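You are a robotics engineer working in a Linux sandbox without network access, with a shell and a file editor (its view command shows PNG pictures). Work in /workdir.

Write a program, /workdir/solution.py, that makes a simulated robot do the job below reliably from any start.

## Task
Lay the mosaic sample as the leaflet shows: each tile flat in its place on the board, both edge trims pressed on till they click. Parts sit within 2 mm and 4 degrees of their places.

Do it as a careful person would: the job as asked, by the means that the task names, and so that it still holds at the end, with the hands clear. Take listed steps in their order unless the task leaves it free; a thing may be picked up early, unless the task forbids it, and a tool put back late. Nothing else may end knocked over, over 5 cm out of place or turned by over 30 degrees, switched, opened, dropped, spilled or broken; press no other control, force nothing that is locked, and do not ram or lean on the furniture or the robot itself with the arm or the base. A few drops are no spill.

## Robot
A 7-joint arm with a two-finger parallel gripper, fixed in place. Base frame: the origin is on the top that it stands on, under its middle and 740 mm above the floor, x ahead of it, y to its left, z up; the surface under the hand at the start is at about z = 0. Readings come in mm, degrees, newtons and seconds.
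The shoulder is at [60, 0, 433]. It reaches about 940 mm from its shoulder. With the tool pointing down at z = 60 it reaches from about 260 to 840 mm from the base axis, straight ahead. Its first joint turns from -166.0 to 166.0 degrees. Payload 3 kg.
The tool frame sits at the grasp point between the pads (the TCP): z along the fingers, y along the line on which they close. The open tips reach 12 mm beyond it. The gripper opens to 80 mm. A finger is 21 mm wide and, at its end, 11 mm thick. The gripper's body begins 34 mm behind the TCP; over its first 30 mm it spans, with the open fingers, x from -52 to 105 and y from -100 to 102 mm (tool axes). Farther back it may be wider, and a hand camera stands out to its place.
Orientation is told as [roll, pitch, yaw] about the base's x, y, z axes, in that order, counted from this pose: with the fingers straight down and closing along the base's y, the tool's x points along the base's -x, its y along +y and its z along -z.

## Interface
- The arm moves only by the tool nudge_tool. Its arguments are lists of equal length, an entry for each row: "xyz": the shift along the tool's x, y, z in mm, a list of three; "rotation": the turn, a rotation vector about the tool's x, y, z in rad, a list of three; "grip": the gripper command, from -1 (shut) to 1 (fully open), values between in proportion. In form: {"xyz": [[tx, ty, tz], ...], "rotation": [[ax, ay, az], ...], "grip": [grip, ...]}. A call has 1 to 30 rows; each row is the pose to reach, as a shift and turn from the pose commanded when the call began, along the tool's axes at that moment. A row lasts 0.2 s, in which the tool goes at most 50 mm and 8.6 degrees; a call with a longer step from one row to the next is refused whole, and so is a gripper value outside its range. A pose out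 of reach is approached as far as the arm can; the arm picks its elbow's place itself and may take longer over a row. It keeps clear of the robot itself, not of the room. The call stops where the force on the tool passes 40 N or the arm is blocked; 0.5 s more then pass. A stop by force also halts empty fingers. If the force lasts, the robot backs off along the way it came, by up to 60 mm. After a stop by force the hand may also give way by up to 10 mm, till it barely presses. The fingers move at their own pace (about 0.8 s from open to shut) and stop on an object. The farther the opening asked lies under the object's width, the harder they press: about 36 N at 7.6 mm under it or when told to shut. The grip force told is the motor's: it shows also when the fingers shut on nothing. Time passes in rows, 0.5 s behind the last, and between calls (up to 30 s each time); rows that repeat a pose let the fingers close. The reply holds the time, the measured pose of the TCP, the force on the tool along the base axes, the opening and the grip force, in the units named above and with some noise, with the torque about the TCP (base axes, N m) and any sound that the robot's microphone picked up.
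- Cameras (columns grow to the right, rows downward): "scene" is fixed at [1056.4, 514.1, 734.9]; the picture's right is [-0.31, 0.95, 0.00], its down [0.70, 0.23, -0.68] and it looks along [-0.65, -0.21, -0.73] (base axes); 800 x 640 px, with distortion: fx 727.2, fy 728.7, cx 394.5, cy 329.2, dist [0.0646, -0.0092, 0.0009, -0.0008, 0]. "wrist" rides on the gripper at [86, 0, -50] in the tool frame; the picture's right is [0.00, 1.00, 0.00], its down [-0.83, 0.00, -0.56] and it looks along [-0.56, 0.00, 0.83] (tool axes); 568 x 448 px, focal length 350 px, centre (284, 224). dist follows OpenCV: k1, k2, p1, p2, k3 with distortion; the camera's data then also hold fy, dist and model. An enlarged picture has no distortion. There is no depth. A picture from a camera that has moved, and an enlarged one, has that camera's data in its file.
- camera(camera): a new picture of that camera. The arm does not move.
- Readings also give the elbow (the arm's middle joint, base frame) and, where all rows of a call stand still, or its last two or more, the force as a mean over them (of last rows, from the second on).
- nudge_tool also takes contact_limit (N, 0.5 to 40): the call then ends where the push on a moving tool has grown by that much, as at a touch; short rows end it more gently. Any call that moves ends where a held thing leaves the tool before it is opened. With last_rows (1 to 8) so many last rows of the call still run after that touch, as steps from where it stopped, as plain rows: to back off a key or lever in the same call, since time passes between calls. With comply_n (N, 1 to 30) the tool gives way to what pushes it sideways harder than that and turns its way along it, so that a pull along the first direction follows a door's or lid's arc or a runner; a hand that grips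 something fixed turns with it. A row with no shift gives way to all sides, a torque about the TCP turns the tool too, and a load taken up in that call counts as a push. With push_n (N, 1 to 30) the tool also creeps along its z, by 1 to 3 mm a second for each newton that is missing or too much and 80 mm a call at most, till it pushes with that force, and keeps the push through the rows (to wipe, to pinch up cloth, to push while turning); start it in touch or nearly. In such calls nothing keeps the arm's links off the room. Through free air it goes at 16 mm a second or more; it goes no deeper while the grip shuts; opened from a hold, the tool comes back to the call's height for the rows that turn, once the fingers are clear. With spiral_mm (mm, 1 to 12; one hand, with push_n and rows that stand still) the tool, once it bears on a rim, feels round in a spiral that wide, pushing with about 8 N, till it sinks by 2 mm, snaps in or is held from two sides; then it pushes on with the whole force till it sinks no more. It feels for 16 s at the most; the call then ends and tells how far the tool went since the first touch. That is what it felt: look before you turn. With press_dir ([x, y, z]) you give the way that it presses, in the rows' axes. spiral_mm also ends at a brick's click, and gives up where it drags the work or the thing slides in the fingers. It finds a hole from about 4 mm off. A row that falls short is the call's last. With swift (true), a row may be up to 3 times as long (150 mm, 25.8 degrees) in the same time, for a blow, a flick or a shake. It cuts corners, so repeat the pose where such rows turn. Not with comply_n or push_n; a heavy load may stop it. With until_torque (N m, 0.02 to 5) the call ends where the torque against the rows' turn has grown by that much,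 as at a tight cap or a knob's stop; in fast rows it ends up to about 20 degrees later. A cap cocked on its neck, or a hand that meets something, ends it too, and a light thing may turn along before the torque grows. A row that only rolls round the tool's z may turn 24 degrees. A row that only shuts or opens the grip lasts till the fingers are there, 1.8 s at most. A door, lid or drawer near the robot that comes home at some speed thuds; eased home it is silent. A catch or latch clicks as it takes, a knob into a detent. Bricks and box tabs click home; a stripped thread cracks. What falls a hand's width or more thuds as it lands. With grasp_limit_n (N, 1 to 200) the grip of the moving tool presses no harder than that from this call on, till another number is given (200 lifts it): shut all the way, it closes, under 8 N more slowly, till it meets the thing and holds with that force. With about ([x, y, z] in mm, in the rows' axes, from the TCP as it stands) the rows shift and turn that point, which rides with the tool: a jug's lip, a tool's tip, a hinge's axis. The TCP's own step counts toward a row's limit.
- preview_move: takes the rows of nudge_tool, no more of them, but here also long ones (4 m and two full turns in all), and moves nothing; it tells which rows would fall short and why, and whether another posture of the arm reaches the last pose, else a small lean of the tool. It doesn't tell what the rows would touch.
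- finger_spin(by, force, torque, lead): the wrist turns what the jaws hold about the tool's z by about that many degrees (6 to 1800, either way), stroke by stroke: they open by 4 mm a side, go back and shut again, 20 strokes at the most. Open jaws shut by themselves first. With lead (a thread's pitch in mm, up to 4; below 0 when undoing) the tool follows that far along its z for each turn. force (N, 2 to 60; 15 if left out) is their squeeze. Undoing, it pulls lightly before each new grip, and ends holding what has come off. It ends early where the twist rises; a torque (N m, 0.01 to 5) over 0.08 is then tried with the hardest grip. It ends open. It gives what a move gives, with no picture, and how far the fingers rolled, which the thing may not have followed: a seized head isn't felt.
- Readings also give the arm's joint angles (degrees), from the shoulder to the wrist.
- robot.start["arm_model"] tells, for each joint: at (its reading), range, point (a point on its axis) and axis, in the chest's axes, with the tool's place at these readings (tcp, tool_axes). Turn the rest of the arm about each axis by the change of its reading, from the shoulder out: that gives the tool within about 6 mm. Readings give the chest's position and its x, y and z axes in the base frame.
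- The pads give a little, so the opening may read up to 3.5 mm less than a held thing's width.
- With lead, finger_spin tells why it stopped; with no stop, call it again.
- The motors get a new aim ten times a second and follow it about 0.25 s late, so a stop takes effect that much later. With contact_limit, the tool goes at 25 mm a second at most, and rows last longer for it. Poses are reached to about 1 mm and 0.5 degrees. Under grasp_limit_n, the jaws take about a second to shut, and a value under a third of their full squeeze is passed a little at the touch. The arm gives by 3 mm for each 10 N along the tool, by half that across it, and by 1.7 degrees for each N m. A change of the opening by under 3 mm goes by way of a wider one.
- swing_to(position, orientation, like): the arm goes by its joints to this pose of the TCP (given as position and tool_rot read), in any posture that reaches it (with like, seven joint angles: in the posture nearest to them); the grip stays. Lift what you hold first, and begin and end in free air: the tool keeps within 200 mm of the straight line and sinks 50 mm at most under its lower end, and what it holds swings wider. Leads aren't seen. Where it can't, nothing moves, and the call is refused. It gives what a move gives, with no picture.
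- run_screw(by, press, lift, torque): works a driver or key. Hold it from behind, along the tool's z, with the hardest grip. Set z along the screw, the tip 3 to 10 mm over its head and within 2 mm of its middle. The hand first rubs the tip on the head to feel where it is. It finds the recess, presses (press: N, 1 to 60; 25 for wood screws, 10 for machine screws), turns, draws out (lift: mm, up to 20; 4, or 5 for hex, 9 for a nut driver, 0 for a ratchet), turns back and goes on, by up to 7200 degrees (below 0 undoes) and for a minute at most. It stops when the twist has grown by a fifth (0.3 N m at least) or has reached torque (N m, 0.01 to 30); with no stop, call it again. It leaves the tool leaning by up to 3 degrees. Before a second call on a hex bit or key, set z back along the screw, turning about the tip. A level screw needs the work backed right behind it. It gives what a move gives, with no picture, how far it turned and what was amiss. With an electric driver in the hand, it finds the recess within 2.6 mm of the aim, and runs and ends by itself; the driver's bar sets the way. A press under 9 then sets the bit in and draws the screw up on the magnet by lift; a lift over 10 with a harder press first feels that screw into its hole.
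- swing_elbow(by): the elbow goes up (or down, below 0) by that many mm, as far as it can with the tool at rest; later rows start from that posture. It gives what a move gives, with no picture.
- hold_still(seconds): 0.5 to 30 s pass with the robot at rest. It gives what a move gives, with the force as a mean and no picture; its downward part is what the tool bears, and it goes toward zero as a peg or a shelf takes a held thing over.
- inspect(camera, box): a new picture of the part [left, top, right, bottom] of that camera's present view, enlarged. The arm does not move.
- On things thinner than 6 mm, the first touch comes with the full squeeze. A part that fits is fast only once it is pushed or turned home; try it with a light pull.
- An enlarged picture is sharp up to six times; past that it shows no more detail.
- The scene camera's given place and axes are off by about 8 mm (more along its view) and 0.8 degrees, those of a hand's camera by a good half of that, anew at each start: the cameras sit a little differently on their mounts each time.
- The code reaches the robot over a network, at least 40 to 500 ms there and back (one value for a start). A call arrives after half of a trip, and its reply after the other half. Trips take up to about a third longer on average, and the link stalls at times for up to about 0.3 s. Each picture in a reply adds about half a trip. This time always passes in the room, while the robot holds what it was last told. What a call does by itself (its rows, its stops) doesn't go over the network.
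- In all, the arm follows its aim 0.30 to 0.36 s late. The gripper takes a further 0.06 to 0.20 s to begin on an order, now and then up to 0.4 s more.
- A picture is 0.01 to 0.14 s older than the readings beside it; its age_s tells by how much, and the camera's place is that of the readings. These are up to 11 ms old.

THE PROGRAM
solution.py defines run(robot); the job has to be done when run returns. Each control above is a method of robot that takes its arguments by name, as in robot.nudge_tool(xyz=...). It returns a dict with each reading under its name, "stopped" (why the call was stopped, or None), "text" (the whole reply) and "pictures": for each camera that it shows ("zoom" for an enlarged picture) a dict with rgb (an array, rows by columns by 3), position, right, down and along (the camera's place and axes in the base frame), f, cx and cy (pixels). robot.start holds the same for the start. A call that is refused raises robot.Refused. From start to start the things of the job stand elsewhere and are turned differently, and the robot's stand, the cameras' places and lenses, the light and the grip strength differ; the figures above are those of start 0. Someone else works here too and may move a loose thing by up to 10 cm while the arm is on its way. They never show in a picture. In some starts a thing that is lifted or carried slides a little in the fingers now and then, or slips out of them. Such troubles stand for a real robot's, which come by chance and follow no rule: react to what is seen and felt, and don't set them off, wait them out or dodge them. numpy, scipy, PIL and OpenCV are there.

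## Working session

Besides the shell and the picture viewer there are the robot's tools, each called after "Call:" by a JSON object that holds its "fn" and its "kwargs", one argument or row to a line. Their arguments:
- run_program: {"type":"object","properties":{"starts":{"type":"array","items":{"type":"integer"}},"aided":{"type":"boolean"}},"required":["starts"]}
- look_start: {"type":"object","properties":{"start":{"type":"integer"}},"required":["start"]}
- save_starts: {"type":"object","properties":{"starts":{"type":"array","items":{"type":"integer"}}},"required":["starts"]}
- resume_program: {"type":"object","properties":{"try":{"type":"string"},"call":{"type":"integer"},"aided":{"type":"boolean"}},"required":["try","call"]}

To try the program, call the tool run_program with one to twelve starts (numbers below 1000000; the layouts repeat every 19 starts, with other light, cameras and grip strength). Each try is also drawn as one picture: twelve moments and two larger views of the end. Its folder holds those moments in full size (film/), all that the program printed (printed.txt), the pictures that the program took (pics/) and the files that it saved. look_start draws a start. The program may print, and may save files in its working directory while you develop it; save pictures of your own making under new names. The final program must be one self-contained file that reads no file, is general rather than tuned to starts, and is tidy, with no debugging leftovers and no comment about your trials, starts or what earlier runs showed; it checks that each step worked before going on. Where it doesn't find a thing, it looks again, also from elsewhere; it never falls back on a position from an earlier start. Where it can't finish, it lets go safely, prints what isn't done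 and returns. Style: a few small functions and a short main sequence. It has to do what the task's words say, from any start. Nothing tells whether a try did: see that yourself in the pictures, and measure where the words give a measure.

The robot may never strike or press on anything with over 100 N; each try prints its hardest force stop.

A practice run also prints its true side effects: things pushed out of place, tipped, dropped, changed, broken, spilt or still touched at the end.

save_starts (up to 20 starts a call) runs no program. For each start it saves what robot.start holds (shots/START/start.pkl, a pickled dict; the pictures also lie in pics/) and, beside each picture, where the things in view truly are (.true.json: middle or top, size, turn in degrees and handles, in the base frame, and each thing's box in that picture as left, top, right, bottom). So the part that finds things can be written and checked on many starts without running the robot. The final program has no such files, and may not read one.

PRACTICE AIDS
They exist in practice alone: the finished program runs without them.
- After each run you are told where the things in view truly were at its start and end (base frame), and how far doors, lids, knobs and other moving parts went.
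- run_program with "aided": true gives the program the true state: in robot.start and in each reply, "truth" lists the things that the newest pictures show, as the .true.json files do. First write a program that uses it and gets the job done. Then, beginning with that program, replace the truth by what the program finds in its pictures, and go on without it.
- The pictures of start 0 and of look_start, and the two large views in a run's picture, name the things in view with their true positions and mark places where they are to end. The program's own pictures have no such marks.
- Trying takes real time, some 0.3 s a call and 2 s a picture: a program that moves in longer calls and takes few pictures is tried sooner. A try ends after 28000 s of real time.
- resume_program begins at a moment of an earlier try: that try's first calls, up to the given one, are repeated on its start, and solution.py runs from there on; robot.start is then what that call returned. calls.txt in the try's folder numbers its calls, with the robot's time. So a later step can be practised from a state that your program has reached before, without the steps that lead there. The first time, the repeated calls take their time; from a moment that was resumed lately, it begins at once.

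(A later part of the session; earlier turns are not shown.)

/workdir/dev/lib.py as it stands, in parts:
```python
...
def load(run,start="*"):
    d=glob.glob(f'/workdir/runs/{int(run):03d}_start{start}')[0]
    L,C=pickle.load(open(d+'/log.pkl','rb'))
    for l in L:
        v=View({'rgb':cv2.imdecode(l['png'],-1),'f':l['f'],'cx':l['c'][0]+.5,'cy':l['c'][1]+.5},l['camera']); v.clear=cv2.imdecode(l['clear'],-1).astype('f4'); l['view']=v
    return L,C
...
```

```bash
cd /workdir/dev; cat show.py; cat src/30_view.py src/60_parts.py; python3 cl.py 33 73 53 60; python3 - <<'E'
from lib import *
L,C=load(33,73)
print([(l['n'],l['cam'][0]) for l in L if l['n']<110])
E
```

```text
from lib import *
import sys
L,C=load(sys.argv[1],sys.argv[2]); sel=[int(a) for a in sys.argv[3:] if a.isdigit()]
if not sel: print([(l['n'],l['tag'].split('/')[-1][:9]) for l in L]); sys.exit()
I=[draw(l,'raw' not in sys.argv) for l in L if l['n'] in sel]
cv2.imwrite('../v/a.png',grid(I,3 if len(I)>4 else min(len(I),2),(568,448) if len(I)>1 else None))


# ---------------------------------------------------------------- pictures

def camera_frame(picture):
    out = np.eye(4)
    axes = np.array([picture["right"], picture["down"], picture["along"]], float).T
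    out[:3, :3] = Rotation.from_matrix(axes).as_matrix()
    out[:3, 3] = picture["position"]
    return out


class View:
    """An undistorted picture, its camera's frame and a mask of the pixels worth looking at."""

    def __init__(self, picture, camera):
        self.rgb = np.ascontiguousarray(picture["rgb"], np.float32)
        self.focal, self.centre = picture["f"], np.array([picture["cx"], picture["cy"]]) - 0.5
        self.camera = camera
        self.clear = np.zeros(self.rgb.shape[:2], np.float32)
        self.clear[3:-3, 3:-3] = 1

    def project(self, points, camera=None):
        local = apply(inverse(self.camera if camera is None else camera), points)
        return local[..., :2] / local[..., 2:].clip(1) * self.focal + self.centre

    def point_at(self, pixel, height):
        ray = self.camera[:3, :3] @ np.r_[(pixel - self.centre) / self.focal, 1]
        return self.camera[:3, 3] + ray * (height - self.camera[2, 3]) / min(ray[2], -1e-3)

    def hide(self, points, mask=None):
        """Strike the outline of a convex body from the mask."""
        points = points[apply(inverse(self.camera), points)[:, 2] > 8]
        if len(points) > 2:
            outline = cv2.convexHull(self.project(points).round().astype(np.int32))
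            cv2.fillConvexPoly(self.clear if mask is None else mask, outline, 0)


def sample(image, pixels):
    """The image's values at an array of pixels; zero outside it."""
    flat = np.asarray(pixels, np.float32).reshape(-1, 2)
    rows = np.r_[flat, np.zeros((-len(flat) % 1024, 2), np.float32)].reshape(-1, 1024, 2)
    values = cv2.remap(image, rows, None, cv2.INTER_LINEAR).reshape(-1, *image.shape[2:])
    return values[:len(flat)].reshape(*np.shape(pixels)[:-1], *image.shape[2:])


def tints(rgb):
    """Log brightness, and how much redder and bluer than green the pixels are."""
    red, green, blue = np.moveaxis(np.log(rgb + 8), -1, 0)
    return np.stack([green, red - green, blue - green], -1)


# ---------------------------------------------------------------- finding loose parts

CELL = 1.5


@dataclass
class Sighting:
    size: tuple
    pose: np.ndarray
    colour: np.ndarray
    score: float
    whole: bool


def stencil(size, yaw, sweep, shape=None, at=None):
    """Masks of a part's top face, of its whole outline and of a ring round that, on a grid of cells."""
    corners = apply(frame(yaw=yaw), rectangle(*bounds(size), 0))[:, :2] / CELL
    outline = np.r_[corners, corners + sweep * size[2] / CELL]
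    if shape is None:
        at = np.ceil(abs(outline).max(0) + 4).astype(int)
        shape = 2 * at[::-1] + 1
    top, whole = np.zeros((2, *shape), np.uint8)
    for mask, points in ((top, corners), (whole, outline)):
        cv2.fillConvexPoly(mask, cv2.convexHull(((points + at) * 16).astype(np.int32)), 1, shift=4)
    ring = cv2.dilate(whole, np.ones((7, 7), np.uint8)) - whole
    return cv2.erode(top, np.ones((3, 3), np.uint8)), whole, ring


def best_stencil(likeness, sizes, sweep):
    """The score, size, yaw and cell of the part that explains a patch of a likeness map best."""
    def score(size, yaw):
        top, _, ring = stencil(size, yaw, sweep)
        kernel = np.float32(top / top.sum() - ring / ring.sum())
        _, peak, _, at = cv2.minMaxLoc(cv2.filter2D(likeness, -1, kernel, borderType=cv2.BORDER_CONSTANT))
        return peak, size, yaw, at

    step = 3 if TRIM in sizes else 9
    _, size, yaw, _ = max(score(size, yaw) for size in sizes for yaw in range(0, 90 if size[0] == size[1] else 180, step))
    return max(score(size, yaw + turn * step / 3) for turn in (-1, 0, 1))


def table_tints(view, ground):
    """The picture's tints at a grid of points, less those of the wood around, and where they are known."""
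    pixels = view.project(ground)
    clear = sample(view.clear, pixels) > 0.99
    tint = cv2.GaussianBlur(sample(tints(view.rgb), pixels), (0, 0), 0.7)
    if clear.sum() < 400:
        return tint, clear & False
    warmth = tint[..., 1] - tint[..., 2]
    wood = np.median(tint[clear & (warmth >= min(0.12, np.median(warmth[clear])))], 0)
    plain = clear & (abs(tint - wood)[..., 1:] < (0.1, 0.25)).all(-1)
    coarse = np.where(plain[..., None], tint, wood)[::4, ::4]
    coarse = cv2.medianBlur(np.uint8(np.clip(128 + 200 * (coarse - wood), 0, 255)), 15)
    return tint - wood - (cv2.resize(np.float32(coarse), clear.shape[::-1]) - 128) / 200, clear


def colour_of(bright, red, blue):
    """A tile's brightness and red tint as shares of its contrast with the wood, and that contrast's log."""
    contrast = max(blue - red, 0.1)
    return np.array([np.clip(bright / contrast, -1.3, 1), red / contrast, np.log(contrast)])


def ground_grid(middle, span, height):
    axis = np.arange(-span, span, CELL)
    return np.dstack([*np.meshgrid(middle[0] + axis, middle[1] + axis), np.full((len(axis),) * 2, height)])


def find_tiles(view, middle, span):
    """The tiles that lie flat on the table in a square round a point; they are all bluer than its wood."""
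    ground = ground_grid(middle, span, 10.0)
    tint, clear = table_tints(view, ground)
    bright, red, blue = np.moveaxis(tint, -1, 0)
    grain = np.median(abs(blue - red)[clear]) if clear.any() else 0
    level = cv2.dilate(cv2.blur(blue - red, (3, 3)), np.ones((5, 5), np.uint8))
    likeness = ramp((blue - red) / level.clip(np.clip(7 * grain, 0.2, 0.3)), 0.36, 0.64)
    vivid, bluish = red < -0.45, blue + 0.25 * red > 0.17
    shades = [vivid & bluish, vivid & ~bluish, ~vivid & (bright > -0.4), ~vivid & (bright <= -0.4)]
    solid = cv2.morphologyEx(np.uint8(likeness * clear > 0.5), cv2.MORPH_OPEN, np.ones((3, 3), np.uint8))
    count, blobs, stats, middles = cv2.connectedComponentsWithStats(solid)
    least, found = 210 / CELL ** 2, []
    for blob in range(1, count):
        left, top, width, height, area = stats[blob]
        if not least < area < 9000 / CELL ** 2 or max(width, height) * CELL > 150:
            continue
        crop = np.s_[max(top - 10, 0):top + height + 10, max(left - 10, 0):left + width + 10]
        eye = view.camera[:3, 3] - ground[int(middles[blob][1]), int(middles[blob][0])]
        sweep = eye[:2] / (eye[2] + 10)
        mine = blobs[crop] == blob
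        rest = np.float32(np.where(clear[crop], likeness[crop], 0.45))
        while (rest * mine).sum() > least:
            patch = rest * (mine | (blobs[crop] == 0))
            best = best_stencil(patch, TILES, sweep)
            for shade in shades if best[0] < 0.75 else ():
                if least < (patch * shade[crop]).sum() < 0.85 * patch.sum():
                    best = max(best, best_stencil(patch * shade[crop], TILES, sweep))
            score, size, yaw, at = best
            face, whole, ring = (mask > 0 for mask in stencil(size, yaw, sweep, rest.shape, at))
            if score < 0.6 or clear[crop][face].mean() < 0.6 or clear[crop][ring].mean() < 0.4:
                break
            rest[whole] = 0
            colour = colour_of(*np.median(tint[crop][face & clear[crop]], 0))
            pose = frame(*ground[crop][at[1], at[0]], yaw)
            found.append(Sighting(size, pose, colour, score, clear[crop][ring].mean() > 0.85))
    return found


def find_trims(view, middle, span):
    """The trims on the table, from their straight edges: their brass often mirrors the wood's own colour."""
    field, guesses = edge_field(view, 1.0), []
    segments = cv2.createLineSegmentDetector().detect(np.uint8(view.rgb[..., 2]))[0]
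    for segment, height in itertools.product([] if segments is None else segments.reshape(-1, 2, 2), (0, TRIM[2])):
        start, end = (view.point_at(pixel, height)[:2] for pixel in segment)
        spare = TRIM[0] - np.linalg.norm(end - start)
        if (-15 < spare < 140 and abs(start - middle[:2]).max() < span and np.ptp(segment, axis=0).max() > 15
                and sample(view.clear, np.linspace(*segment, 9)).mean() > 0.7):
            edge = frame(*(start + end) / 2, TRIM[2], np.degrees(np.arctan2(*(end - start)[::-1])))
            poses = edge @ frames(np.array([(x, y, 0, 0, 0, 0) for y in (-7, 7)
                                            for x in np.arange(-spare / 2 - 10, spare / 2 + 10, 1.5)]))
            scores = outline_scores(view, field, TRIM, poses)
            guesses.append((scores.max(), poses[scores.argmax()]))
    found, tint = [], tints(view.rgb)
    for _, guess in sorted(guesses, key=lambda guess: -guess[0])[:14]:
        pose, score = search_pose([(view, field)], TRIM, guess, (4, 3, 0, 2, 0, 0), 200)
        pixels = view.project(apply(pose, lattice((-88, -30, 0), (88, 30, 0), 6)))
        strips, clear = sample(tint, pixels).reshape(-1, 11, 3), sample(view.clear, pixels).reshape(-1, 11) > 0.5
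        left, face, right = (np.median(strips[:, band][clear[:, band]], 0) if clear[:, band].any() else None
                             for band in (np.s_[:2], np.s_[5:6], np.s_[9:]))
        sides = [side for side in (left, right) if side is not None]
        if face is not None and sides:
            yellower = np.clip(np.mean(sides, 0)[2] - face[2], -0.3, 0.3)
            unlike = np.linalg.norm((sides[0] - sides[-1]) * (0.4, 1, 1))
            score += 0.2 + 0.7 * yellower - 0.25 * ramp(unlike, 0.08, 0.25)
            found.append(Sighting(TRIM, pose, None, score, clear[:, 5].mean() > 0.9))
    found.sort(key=lambda seen: -seen.score)
    return [seen for rank, seen in enumerate(found) if not any(
        box_distance(apply(inverse(other.pose) @ seen.pose, lattice((-92, 0, 0), (92, 0, 0), 8)), *bounds(TRIM)).min() < 5
        for other in found[:rank])]
54 go [221, -12, 39] rel 154 lean -12 [-29, 41, 2, 153, -141, 1, -36] 65.0 F2
55 pick [221, -12, 39] rel 154 lean -12 [-29, 41, 2, 153, -141, 1, -36] 65.0 F1
56 pick [222, -14, 16] rel 155 lean -12 [-32, 46, 4, 150, -142, 4, -36] 65.0 F0
57 pick [221, -14, 15] rel 155 lean -12 [-32, 46, 4, 150, -142, 4, -36] 0.0 F1
58 pick [221, -14, 15] rel 155 lean -12 [-32, 46, 4, 150, -142, 4, -36] 64.5 F1
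59 pick [221, -14, 58] rel 155 lean -12 [-27, 36, 0, 155, -139, -1, -37] 64.5 F1
[(2, 's'), (6, 'w'), (9, 'w'), (12, 'w'), (15, 'w'), (20, 'w'), (25, 'w'), (29, 's'), (30, 's'), (34, 'w'), (35, 's'), (39, 'w'), (47, 'w'), (62, 'w'), (72, 'w'), (73, 's'), (77, 'w'), (78, 's'), (81, 'w'), (82, 's'), (88, 'w'), (89, 's'), (93, 'w'), (94, 's'), (98, 'w'), (99, 's'), (105, 'w'), (106, 's'), (109, 'w')]
```

```bash
cd /workdir/dev; ls; wc -l src/*.py; cat build.py
```

```text
all.py
an.sh
build.py
cl.py
col.py
ds.py
ds2.py
e1.py
e2.py
e3.py
e4.py
e5.py
e6.py
e7.py
e8.py
ed.py
elb.py
ev.pkl
ev.py
ev2.py
exp1.py
g4.py
g5.py
g6.py
geo.py
geo2.py
geo3.py
k2.py
kin.py
lay.py
lib.py
lib0.py
overlay.py
p1.py
p2.py
p3.py
p4.py
p5.py
show.py
src
src_v2
src_v3
src_v4
t1.py
t10.py
t11.py
t12.py
t13.py
t14.py
t2.py
t3.py
t4.py
t5.py
t6.py
t7.py
t8.py
t9.py
tr.sh
trace.lst
x3.npy
x3b.npy
x_off.py
   46 src/10_kit.py
   59 src/20_geo.py
   50 src/30_view.py
   60 src/40_pattern.py
  106 src/50_edges.py
   41 src/55_outline.py
  139 src/60_parts.py
  179 src/70_arm.py
  231 src/80_bench.py
  223 src/85_look.py
  388 src/90_job.py
 1522 total
import glob,sys,re
src=''.join(open(f).read() for f in sorted(glob.glob('/workdir/dev/src/*.py')))
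if 'final' in sys.argv:
    src=''.join(l for l in src.splitlines(True) if '.dbg' not in l and 'view.sightings' not in l)
else:
    extra=[a for a in sys.argv[1:] if a.endswith('.py')]
    src+=''.join(open(a).read() for a in extra)
    src+='\nTRACE='+repr(open('/workdir/dev/trace.lst').read().split())+open('/workdir/dev/overlay.py').read()
compile(src,'solution.py','exec'); open('/workdir/solution.py','w').write(src); print(len(src.splitlines()),'lines')
```

```bash
cd /workdir/dev; cat src/10_kit.py src/20_geo.py src/30_view.py src/40_pattern.py
```

```text
"""Lay the mosaic sample: ten tiles into their pockets, then both edge trims onto their studs.

Lengths are in mm and angles in degrees. A frame is a 4 x 4 matrix. The hand's frame sits at the
grasp point with z up, y along the closing line and x pointing away from the hand camera.
"""
import copy
import itertools
from dataclasses import dataclass

import cv2
import numpy as np
from scipy.ndimage import gaussian_filter1d, map_coordinates
from scipy.optimize import least_squares, linear_sum_assignment, minimize
from scipy.spatial import Delaunay
from scipy.spatial.transform import Rotation

# ---------------------------------------------------------------- the kit

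LARGE, LONG, SMALL, TRIM = (49, 49, 10), (49, 23, 10), (23, 23, 10), (184, 14, 11)
TILES = [LARGE, LONG, SMALL]
NAMES = {LARGE: "large tile", LONG: "long tile", SMALL: "small tile", TRIM: "edge trim"}

# The leaflet's steps in their order: colour, size and (x, y, yaw) from the middle of the grid.
STEPS = [
    ("white", LONG, (-65, -26, 0)), ("blue", LARGE, (-65, 13, 0)),
    ("teal", LONG, (-26, -13, 90)), ("black", SMALL, (-26, 26, 0)),
    ("white", LARGE, (13, -13, 0)), ("grey", LONG, (13, 26, 0)),
    ("blue", SMALL, (52, -26, 0)), ("black", LONG, (52, 13, 90)),
    ("blue", LONG, (78, -13, 90)), ("teal", SMALL, (78, 26, 0)),
    ("gold", TRIM, (0, -47.5, 0)), ("gold", TRIM, (0, 47.5, 0)),
]

# How the tiles look against the wood of the table, in the terms of colour_of().
COLOURS = {"blue": (-0.22, -0.58, 0.35), "teal": (0.04, -0.79, 0.03), "white": (0.75, -0.37, -1.08),
           "grey": (0.07, -0.43, -0.85), "black": (-1.3, -0.47, -0.73)}

BOARD_TOP = 16.0
BOARD_SIZE, BOARD_MIDDLE = (228, 124, BOARD_TOP), np.array([-12, 0.65, BOARD_TOP])
LABEL = ((-121, -54), (-101, 54))
RIBS = [((-91, -39), (91, -39)), ((-91, 39), (91, 39)), ((-91, -13), (-39, -13)),
        ((-39, 13), (39, 13)), ((39, -13), (65, -13)), ((65, 13), (91, 13))]
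RIBS += [((x, -39), (x, 39)) for x in (-91, -39, -13, 39, 65, 91)]
GRID_SIZE, STUD_SIZE, STUD_X, STUD_Y = (184, 80, 4.2), (7, 7, 6), 65, 47.5

# The leaflet's frame sits in the middle of its lower edge, with y pointing behind it.
SHEET_WIDTH, SHEET_LENGTH, SHEET_LEAN, LEAFLET_DEPTH = 420, 297, 28, 193


# ---------------------------------------------------------------- geometry

def frames(rows):
    """Many frames at once, from rows of x, y, z, yaw, lean and roll."""
    out = np.tile(np.eye(4), (len(rows), 1, 1))
    out[:, :3, :3] = Rotation.from_euler("ZYX", rows[:, 3:], degrees=True).as_matrix()
    out[:, :3, 3] = rows[:, :3]
    return out


def frame(x=0.0, y=0.0, z=0.0, yaw=0.0, lean=0.0, roll=0.0):
    return frames(np.array([[x, y, z, yaw, lean, roll]]))[0]


def unframe(pose):
    """The x, y, z, yaw, lean and roll of a frame."""
    return np.r_[pose[:3, 3], Rotation.from_matrix(pose[:3, :3]).as_euler("ZYX", degrees=True)]


def apply(pose, points):
    return np.asarray(points, float) @ pose[:3, :3].T + pose[:3, 3]


def inverse(pose):
    return np.linalg.inv(pose)


def wrap(angle, period=360):
    return (angle + period / 2) % period - period / 2


def lattice(low, high, step=1e9):
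    """Points that fill a box, at most a step apart; by default only its corners."""
    axes = [np.linspace(a, b, int(np.ceil((b - a) / step)) + 1) for a, b in zip(low, high)]
    return np.stack(np.meshgrid(*axes, indexing="ij"), -1).reshape(-1, len(axes))


def bounds(size, margin=0.0):
    """The box of a part in its own frame, which sits in the middle of its top face."""
    x, y, z = size
    return np.array([-x / 2, -y / 2, -z]) - margin, np.array([x / 2, y / 2, 0]) + margin


def box_distance(points, low, high):
    outside = np.maximum(np.subtract(low, points), np.subtract(points, high))
    return np.linalg.norm(outside.clip(0), axis=-1) + outside.max(-1).clip(max=0)


def on_sheet(points):
    """Points given along and up the leaflet's face, in the leaflet's frame."""
    along, up = np.asarray(points, float).T
    lean = np.radians(SHEET_LEAN)
    return np.c_[along, up * np.sin(lean), 2 + up * np.cos(lean)]


def ramp(value, zero, one):
    return np.clip((value - zero) / (one - zero), 0, 1)


# ---------------------------------------------------------------- pictures

def camera_frame(picture):
    out = np.eye(4)
    axes = np.array([picture["right"], picture["down"], picture["along"]], float).T
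    out[:3, :3] = Rotation.from_matrix(axes).as_matrix()
    out[:3, 3] = picture["position"]
    return out


class View:
    """An undistorted picture, its camera's frame and a mask of the pixels worth looking at."""

    def __init__(self, picture, camera):
        self.rgb = np.ascontiguousarray(picture["rgb"], np.float32)
        self.focal, self.centre = picture["f"], np.array([picture["cx"], picture["cy"]]) - 0.5
        self.camera = camera
        self.clear = np.zeros(self.rgb.shape[:2], np.float32)
        self.clear[3:-3, 3:-3] = 1

    def project(self, points, camera=None):
        local = apply(inverse(self.camera if camera is None else camera), points)
        return local[..., :2] / local[..., 2:].clip(1) * self.focal + self.centre

    def point_at(self, pixel, height):
        ray = self.camera[:3, :3] @ np.r_[(pixel - self.centre) / self.focal, 1]
        return self.camera[:3, 3] + ray * (height - self.camera[2, 3]) / min(ray[2], -1e-3)

    def hide(self, points, mask=None):
        """Strike the outline of a convex body from the mask."""
        points = points[apply(inverse(self.camera), points)[:, 2] > 8]
        if len(points) > 2:
            outline = cv2.convexHull(self.project(points).round().astype(np.int32))
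            cv2.fillConvexPoly(self.clear if mask is None else mask, outline, 0)


def sample(image, pixels):
    """The image's values at an array of pixels; zero outside it."""
    flat = np.asarray(pixels, np.float32).reshape(-1, 2)
    rows = np.r_[flat, np.zeros((-len(flat) % 1024, 2), np.float32)].reshape(-1, 1024, 2)
    values = cv2.remap(image, rows, None, cv2.INTER_LINEAR).reshape(-1, *image.shape[2:])
    return values[:len(flat)].reshape(*np.shape(pixels)[:-1], *image.shape[2:])


def tints(rgb):
    """Log brightness, and how much redder and bluer than green the pixels are."""
    red, green, blue = np.moveaxis(np.log(rgb + 8), -1, 0)
    return np.stack([green, red - green, blue - green], -1)


# ---------------------------------------------------------------- finding the board and the leaflet

WOOD, PAPER, DARK = (0, 0.14, -0.28), (0.3, 0, -0.03), (-0.55, -0.03, -0.1)
ORANGE, BLUE = (-0.2, 0.5, -0.75), (-0.45, -0.55, 0.35)


def make_pattern(patches, anchors, step, place=np.array):
    """Points with the tints expected there, and the middles of the orange patches among them."""
    groups = [(place(lattice(low, high, step)), tint) for low, high, tint in patches]
    return (np.concatenate([points for points, _ in groups]),
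            np.concatenate([[tint] * len(points) for points, tint in groups]), place(anchors))


BOARD_PATTERN = make_pattern(
    [((-118, -50, 16), (-104, 50, 16), ORANGE), ((-96, -58, 16), (98, -45, 16), DARK),
     ((-96, 45, 16), (98, 58, 16), DARK), ((97, -40, 16), (97, 40, 16), DARK),
     ((-96, -40, 16), (-96, 40, 16), DARK), ((-143, -60, 6), (-143, 60, 6), WOOD),
     ((119, -60, 6), (119, 60, 6), WOOD), ((-120, -79, 6), (100, -79, 6), WOOD),
     ((-120, 79, 6), (100, 79, 6), WOOD)], [(-111, 0, 16)], 8)

LEAFLET_PATTERN = make_pattern(
    [((44, 18), (50, 74), ORANGE), ((62, 45), (81, 64), BLUE), ((146, 29), (152, 48), BLUE),
     ((-154, 55), (-150, 72), ORANGE), ((-135, 63), (-119, 72), BLUE), ((132, 50), (136, 66), DARK),
     ((-170, 213), (-130, 227), DARK), ((120, 110), (200, 170), PAPER), ((-25, 10), (30, 75), PAPER),
     ((174, 10), (202, 85), PAPER), ((-202, 10), (-176, 85), PAPER), ((-200, 4), (200, 4), PAPER),
     ((-200, -14), (200, -14), WOOD)], [(47, 46), (-152, 64)], 10, on_sheet)


def find_pattern(view, pattern):
    """The frame in which a pattern with an orange patch matches the picture, or None."""
    points, expected, anchors = pattern
    tint = tints(cv2.GaussianBlur(view.rgb, (0, 0), 1.2))

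    def mismatch(spot):
        pixels = view.project(apply(frame(spot[0], spot[1], 0, spot[2]), points))
        seen = sample(view.clear, pixels) > 0.99
        if seen.mean() < 0.6:
            return 1.0
        found, wanted = sample(tint, pixels[seen]), expected[seen]
        found, wanted = found - found.mean(0), wanted - wanted.mean(0)
        return 1 - (found * wanted).sum() / (np.linalg.norm(found) * np.linalg.norm(wanted) + 1e-6)

    redness = (tint[..., 1] - np.percentile(tint[..., 1], 75) - 0.12).clip(0) * view.clear
    _, blobs, _, middles = cv2.connectedComponentsWithStats(
        cv2.dilate((redness > 0).astype(np.uint8), np.ones((5, 5), np.uint8)))
    spots = []
    for blob in 1 + np.argsort(-np.bincount(blobs.ravel(), redness.ravel() ** 2)[1:])[:8]:
        for anchor, yaw in itertools.product(anchors, range(0, 360, 4)):
            origin = view.point_at(middles[blob], anchor[2]) - apply(frame(yaw=yaw), anchor)
            spots.append((origin[0], origin[1], yaw))
    fits = [minimize(mismatch, spot, method="Nelder-Mead",
                     options={"initial_simplex": spot + np.eye(4, 3) * (8, 8, 3), "xatol": 0.3})
            for spot in sorted(spots, key=mismatch)[:4]]
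    best = min(fits, key=lambda fit: fit.fun, default=None)
    view.dbg = None if best is None else best.fun
    if best is None or best.fun > 0.3:
        return None
    return frame(best.x[0], best.x[1], 0, best.x[2])
```

```bash
cd /workdir/dev; cat src/50_edges.py src/55_outline.py src/60_parts.py
```

```text
# ---------------------------------------------------------------- exact poses from edges

def loop(corners):
    return [(corners[i - 1], corners[i]) for i in range(len(corners))]


def rectangle(low, high, z):
    """The corners of a level rectangle, anticlockwise."""
    return np.array([(low[0], low[1], z), (high[0], low[1], z), (high[0], high[1], z), (low[0], high[1], z)])


def board_edges(eye):
    """The board's clean edges as seen from a point, each with its brighter side on the left."""
    edges = loop(rectangle(*LABEL, BOARD_TOP))
    edges += [(end + BOARD_MIDDLE, start + BOARD_MIDDLE)
              for start, end in part_edges(BOARD_SIZE, eye - BOARD_MIDDLE, 2.2)]
    for ends in RIBS:
        for start, end in itertools.permutations(np.c_[ends, [BOARD_TOP] * 2]):
            right = np.cross(end - start, (0, 0, 1)) / np.linalg.norm(end - start)
            slope = right @ (start - eye) / (eye[2] - BOARD_TOP)
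            if slope > 0.15:
                far_side = right * max(0.38 + 4.17 * slope, 0.95 + 2.5 * slope)
                edges.append((start + far_side, end + far_side))
    return edges


def leaflet_edges(eye):
    return loop(on_sheet(rectangle((-SHEET_WIDTH / 2, 0), (SHEET_WIDTH / 2, SHEET_LENGTH), 0)[:, :2]))


def part_edges(size, eye, rounding=1.0):
    """The upper edges of a rounded box that stand out against the ground, as seen from a point."""
    low, high = bounds(size, -rounding)
    edges = []
    for start, end in loop(rectangle(low, high, high[2])):
        grazing = np.cross((end - start) / np.linalg.norm(end - start), eye - start)
        if grazing[2] > -rounding:
            offset = rounding * grazing / np.linalg.norm(grazing)
            edges.append((start + offset, end + offset))
    return edges


def match_edges(view, pose, camera, edges, reach, signed, spacing):
    """Points on a model's edges, with the nearby edges of the picture that they belong to."""
    points, ahead = [], []
    for start, end in edges:
        length = np.linalg.norm(end - start)
        for part in np.linspace(2.5, length - 2.5, max(int(length / spacing), 4)) / length:
            points.append(start + part * (end - start))
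            ahead.append(points[-1] + (end - start) / length)
    if not points:
        return np.zeros((0, 3)), np.zeros((0, 2)), np.zeros((0, 2)), 0
    points = np.array(points)
    pixels = view.project(apply(pose, points), camera)
    along = view.project(apply(pose, ahead), camera) - pixels
    scale = view.focal / apply(inverse(camera) @ pose, points)[:, 2].clip(20)
    left = along[:, ::-1] * (1, -1) / (np.linalg.norm(along, axis=1, keepdims=True) + 1e-9)
    offsets = np.linspace(-1.4, 1.4, 57) * reach
    lines = pixels[:, None] + (left * scale[:, None])[:, None] * offsets[:, None]
    seen = sample(view.clear, lines[:, 8:-8]).min(1) > 0.99
    profile = np.mean([sample(view.rgb, lines + k * along[:, None]) for k in (-1, -0.5, 0, 0.5, 1)], 0)
    blur = max(2.0, 0.8 / (np.median(scale) * reach / 20))
    rise = gaussian_filter1d(profile, blur, axis=1, order=1) * blur * 2.5
    strength = np.linalg.norm(rise, axis=2) * (rise.sum(2) > 0 if signed else 1)
    merit = (strength.clip(max=60) + 0.1 * strength) * np.exp(-0.5 * (offsets / reach) ** 2)
    peak = 8 + merit[:, 8:-8].argmax(1)
    rows = np.arange(len(points))
    for _ in range(4):
        peak = (peak + np.argmax([strength[rows, peak + k] for k in (-1, 0, 1)], 0) - 1).clip(1, 55)
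    before, top, after = (strength[rows, peak + k] for k in (-1, 0, 1))
    shift = offsets[peak] + ((before - after) / (2 * (before + after - 2 * top) - 1e-6)).clip(-1, 1) * reach / 20
    good = seen & (top > 8)
    found = pixels + left * (scale * shift)[:, None]
    return points[good], found[good], (left / scale[:, None])[good], seen.sum()


def fit_edges(looks, place, spread, reaches, signed=False, spacing=4):
    """Fit small changes to (view, edges) pairs; place(changes, view) gives the model's and camera's frames.

    Returns the changes, their standard errors and the share of the visible edge points that fit.
    """
    def misses(changes):
        out = []
        for (view, _), (points, found, across, _) in zip(looks, matches):
            pose, camera = place(changes, view)
            out.append(((view.project(apply(pose, points), camera) - found) * across).sum(1))
        return np.concatenate(out)

    def cost(changes):
        miss = misses(changes) / noise
        return np.r_[np.sign(miss) * np.sqrt(np.log1p(miss ** 2)), changes / spread]

    changes = np.zeros(len(spread))
    for reach in reaches:
        noise, matches = reach / 4, []
        for view, edges in looks:
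            pose, camera = place(changes, view)
            eye = apply(inverse(pose), camera[:3, 3])
            matches.append(match_edges(view, pose, camera, edges(eye), reach, signed, spacing))
        fit = least_squares(cost, changes, x_scale=spread, max_nfev=12)
        changes = fit.x
    errors = np.sqrt(np.diag(inverse(fit.jac.T @ fit.jac)))
    fit_edges.dbg = (matches, misses(changes))
    return changes, errors, (abs(misses(changes)) < 2 * noise).sum() / max(sum(m[3] for m in matches), 1)


# ---------------------------------------------------------------- searching for a part's outline

def edge_field(view, blur):
    """The sharp edges of a view as vectors at twice the angle of their normal, with its mask behind them."""
    shade = cv2.GaussianBlur(np.sqrt(view.rgb + 20), (0, 0), 0.8)
    dx, dy = (cv2.Sobel(shade, -1, *order, scale=1 / 8) for order in ((1, 0), (0, 1)))
    doubled = np.dstack([(dx * dx - dy * dy).sum(2), 2 * (dx * dy).sum(2)])
    slope = np.sqrt(np.linalg.norm(doubled, axis=2)) + 1e-4
    weight = ramp(slope - cv2.medianBlur(np.uint8(np.clip(200 * slope, 0, 255)), 11) / 200, 0.02, 0.2)
    field = cv2.GaussianBlur(np.float32(doubled * (weight / slope ** 2)[..., None]), (0, 0), blur)
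    return np.dstack([field * view.clear[..., None], view.clear])


def outline_scores(view, field, size, poses):
    """For each of many poses, how well a part's visible edges lie on those of the picture."""
    low, high = bounds(size, -0.3)
    edges = np.array([loop(rectangle(low, high, z)) for z in (high[2], low[2])]).reshape(8, 2, 3)
    local = inverse(view.camera) @ poses
    ends = np.einsum("nij,ekj->neki", local[:, :3, :3], edges) + local[:, None, None, :3, 3]
    ends = np.float32(ends[..., :2] / ends[..., 2:].clip(1) * view.focal + view.centre)
    along = ends[:, :, 1] - ends[:, :, 0]
    steps = np.linspace(0.06, 0.94, 10, dtype=np.float32)[:, None]
    cosine, sine, clear = np.moveaxis(sample(field, ends[:, :, :1] + along[:, :, None] * steps).mean(2), -1, 0)
    angle = 2 * np.arctan2(along[..., 0], -along[..., 1])
    fit = cosine * np.cos(angle) + sine * np.sin(angle) + 0.25 * (1 - clear)
    eye = -np.einsum("nji,nj->ni", local[:, :3, :3], local[:, :3, 3])
    facing = np.cross(edges[:4, 1] - edges[:4, 0], eye[:, None] - edges[:4, 0])[..., 2] < 0
    return np.where(facing, (fit[:, :4] + fit[:, 4:]) / 2, fit[:, :4]).mean(1)


def search_pose(looks, size, pose, spread, count):
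    """Try ever smaller random changes to a pose on (view, field) pairs. Returns the best, and its score."""
    chance, best = np.random.default_rng(0), pose[None]
    for narrowing in (1, 0.35, 0.15, 0.07, 0.03):
        changes = chance.uniform(-narrowing, narrowing, (count, 6)) * spread
        poses = np.r_[best, best[chance.integers(len(best), size=count)] @ frames(changes)]
        scores = np.mean([outline_scores(view, field, size, poses) for view, field in looks], 0)
        best = poses[np.argsort(-scores)[:1 + int(narrowing * count / 100)]]
    return best[0], scores.max()


# ---------------------------------------------------------------- finding loose parts

CELL = 1.5


@dataclass
class Sighting:
    size: tuple
    pose: np.ndarray
    colour: np.ndarray
    score: float
    whole: bool


def stencil(size, yaw, sweep, shape=None, at=None):
    """Masks of a part's top face, of its whole outline and of a ring round that, on a grid of cells."""
    corners = apply(frame(yaw=yaw), rectangle(*bounds(size), 0))[:, :2] / CELL
    outline = np.r_[corners, corners + sweep * size[2] / CELL]
    if shape is None:
        at = np.ceil(abs(outline).max(0) + 4).astype(int)
        shape = 2 * at[::-1] + 1
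    top, whole = np.zeros((2, *shape), np.uint8)
    for mask, points in ((top, corners), (whole, outline)):
        cv2.fillConvexPoly(mask, cv2.convexHull(((points + at) * 16).astype(np.int32)), 1, shift=4)
    ring = cv2.dilate(whole, np.ones((7, 7), np.uint8)) - whole
    return cv2.erode(top, np.ones((3, 3), np.uint8)), whole, ring


def best_stencil(likeness, sizes, sweep):
    """The score, size, yaw and cell of the part that explains a patch of a likeness map best."""
    def score(size, yaw):
        top, _, ring = stencil(size, yaw, sweep)
        kernel = np.float32(top / top.sum() - ring / ring.sum())
        _, peak, _, at = cv2.minMaxLoc(cv2.filter2D(likeness, -1, kernel, borderType=cv2.BORDER_CONSTANT))
        return peak, size, yaw, at

    step = 3 if TRIM in sizes else 9
    _, size, yaw, _ = max(score(size, yaw) for size in sizes for yaw in range(0, 90 if size[0] == size[1] else 180, step))
    return max(score(size, yaw + turn * step / 3) for turn in (-1, 0, 1))


def table_tints(view, ground):
    """The picture's tints at a grid of points, less those of the wood around, and where they are known."""
    pixels = view.project(ground)
    clear = sample(view.clear, pixels) > 0.99
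    tint = cv2.GaussianBlur(sample(tints(view.rgb), pixels), (0, 0), 0.7)
    if clear.sum() < 400:
        return tint, clear & False
    warmth = tint[..., 1] - tint[..., 2]
    wood = np.median(tint[clear & (warmth >= min(0.12, np.median(warmth[clear])))], 0)
    plain = clear & (abs(tint - wood)[..., 1:] < (0.1, 0.25)).all(-1)
    coarse = np.where(plain[..., None], tint, wood)[::4, ::4]
    coarse = cv2.medianBlur(np.uint8(np.clip(128 + 200 * (coarse - wood), 0, 255)), 15)
    return tint - wood - (cv2.resize(np.float32(coarse), clear.shape[::-1]) - 128) / 200, clear


def colour_of(bright, red, blue):
    """A tile's brightness and red tint as shares of its contrast with the wood, and that contrast's log."""
    contrast = max(blue - red, 0.1)
    return np.array([np.clip(bright / contrast, -1.3, 1), red / contrast, np.log(contrast)])


def ground_grid(middle, span, height):
    axis = np.arange(-span, span, CELL)
    return np.dstack([*np.meshgrid(middle[0] + axis, middle[1] + axis), np.full((len(axis),) * 2, height)])


def find_tiles(view, middle, span):
    """The tiles that lie flat on the table in a square round a point; they are all bluer than its wood."""
    ground = ground_grid(middle, span, 10.0)
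    tint, clear = table_tints(view, ground)
    bright, red, blue = np.moveaxis(tint, -1, 0)
    grain = np.median(abs(blue - red)[clear]) if clear.any() else 0
    level = cv2.dilate(cv2.blur(blue - red, (3, 3)), np.ones((5, 5), np.uint8))
    likeness = ramp((blue - red) / level.clip(np.clip(7 * grain, 0.2, 0.3)), 0.36, 0.64)
    vivid, bluish = red < -0.45, blue + 0.25 * red > 0.17
    shades = [vivid & bluish, vivid & ~bluish, ~vivid & (bright > -0.4), ~vivid & (bright <= -0.4)]
    solid = cv2.morphologyEx(np.uint8(likeness * clear > 0.5), cv2.MORPH_OPEN, np.ones((3, 3), np.uint8))
    count, blobs, stats, middles = cv2.connectedComponentsWithStats(solid)
    least, found = 210 / CELL ** 2, []
    for blob in range(1, count):
        left, top, width, height, area = stats[blob]
        if not least < area < 9000 / CELL ** 2 or max(width, height) * CELL > 150:
            continue
        crop = np.s_[max(top - 10, 0):top + height + 10, max(left - 10, 0):left + width + 10]
        eye = view.camera[:3, 3] - ground[int(middles[blob][1]), int(middles[blob][0])]
        sweep = eye[:2] / (eye[2] + 10)
        mine = blobs[crop] == blob
        rest = np.float32(np.where(clear[crop], likeness[crop], 0.45))
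        while (rest * mine).sum() > least:
            patch = rest * (mine | (blobs[crop] == 0))
            best = best_stencil(patch, TILES, sweep)
            for shade in shades if best[0] < 0.75 else ():
                if least < (patch * shade[crop]).sum() < 0.85 * patch.sum():
                    best = max(best, best_stencil(patch * shade[crop], TILES, sweep))
            score, size, yaw, at = best
            face, whole, ring = (mask > 0 for mask in stencil(size, yaw, sweep, rest.shape, at))
            if score < 0.6 or clear[crop][face].mean() < 0.6 or clear[crop][ring].mean() < 0.4:
                break
            rest[whole] = 0
            colour = colour_of(*np.median(tint[crop][face & clear[crop]], 0))
            pose = frame(*ground[crop][at[1], at[0]], yaw)
            found.append(Sighting(size, pose, colour, score, clear[crop][ring].mean() > 0.85))
    return found


def find_trims(view, middle, span):
    """The trims on the table, from their straight edges: their brass often mirrors the wood's own colour."""
    field, guesses = edge_field(view, 1.0), []
    segments = cv2.createLineSegmentDetector().detect(np.uint8(view.rgb[..., 2]))[0]
    for segment, height in itertools.product([] if segments is None else segments.reshape(-1, 2, 2), (0, TRIM[2])):
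        start, end = (view.point_at(pixel, height)[:2] for pixel in segment)
        spare = TRIM[0] - np.linalg.norm(end - start)
        if (-15 < spare < 140 and abs(start - middle[:2]).max() < span and np.ptp(segment, axis=0).max() > 15
                and sample(view.clear, np.linspace(*segment, 9)).mean() > 0.7):
            edge = frame(*(start + end) / 2, TRIM[2], np.degrees(np.arctan2(*(end - start)[::-1])))
            poses = edge @ frames(np.array([(x, y, 0, 0, 0, 0) for y in (-7, 7)
                                            for x in np.arange(-spare / 2 - 10, spare / 2 + 10, 1.5)]))
            scores = outline_scores(view, field, TRIM, poses)
            guesses.append((scores.max(), poses[scores.argmax()]))
    found, tint = [], tints(view.rgb)
    for _, guess in sorted(guesses, key=lambda guess: -guess[0])[:14]:
        pose, score = search_pose([(view, field)], TRIM, guess, (4, 3, 0, 2, 0, 0), 200)
        pixels = view.project(apply(pose, lattice((-88, -30, 0), (88, 30, 0), 6)))
        strips, clear = sample(tint, pixels).reshape(-1, 11, 3), sample(view.clear, pixels).reshape(-1, 11) > 0.5
        left, face, right = (np.median(strips[:, band][clear[:, band]], 0) if clear[:, band].any() else None
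                             for band in (np.s_[:2], np.s_[5:6], np.s_[9:]))
        sides = [side for side in (left, right) if side is not None]
        if face is not None and sides:
            yellower = np.clip(np.mean(sides, 0)[2] - face[2], -0.3, 0.3)
            unlike = np.linalg.norm((sides[0] - sides[-1]) * (0.4, 1, 1))
            score += 0.2 + 0.7 * yellower - 0.25 * ramp(unlike, 0.08, 0.25)
            found.append(Sighting(TRIM, pose, None, score, clear[:, 5].mean() > 0.9))
    found.sort(key=lambda seen: -seen.score)
    return [seen for rank, seen in enumerate(found) if not any(
        box_distance(apply(inverse(other.pose) @ seen.pose, lattice((-92, 0, 0), (92, 0, 0), 8)), *bounds(TRIM)).min() < 5
        for other in found[:rank])]
```

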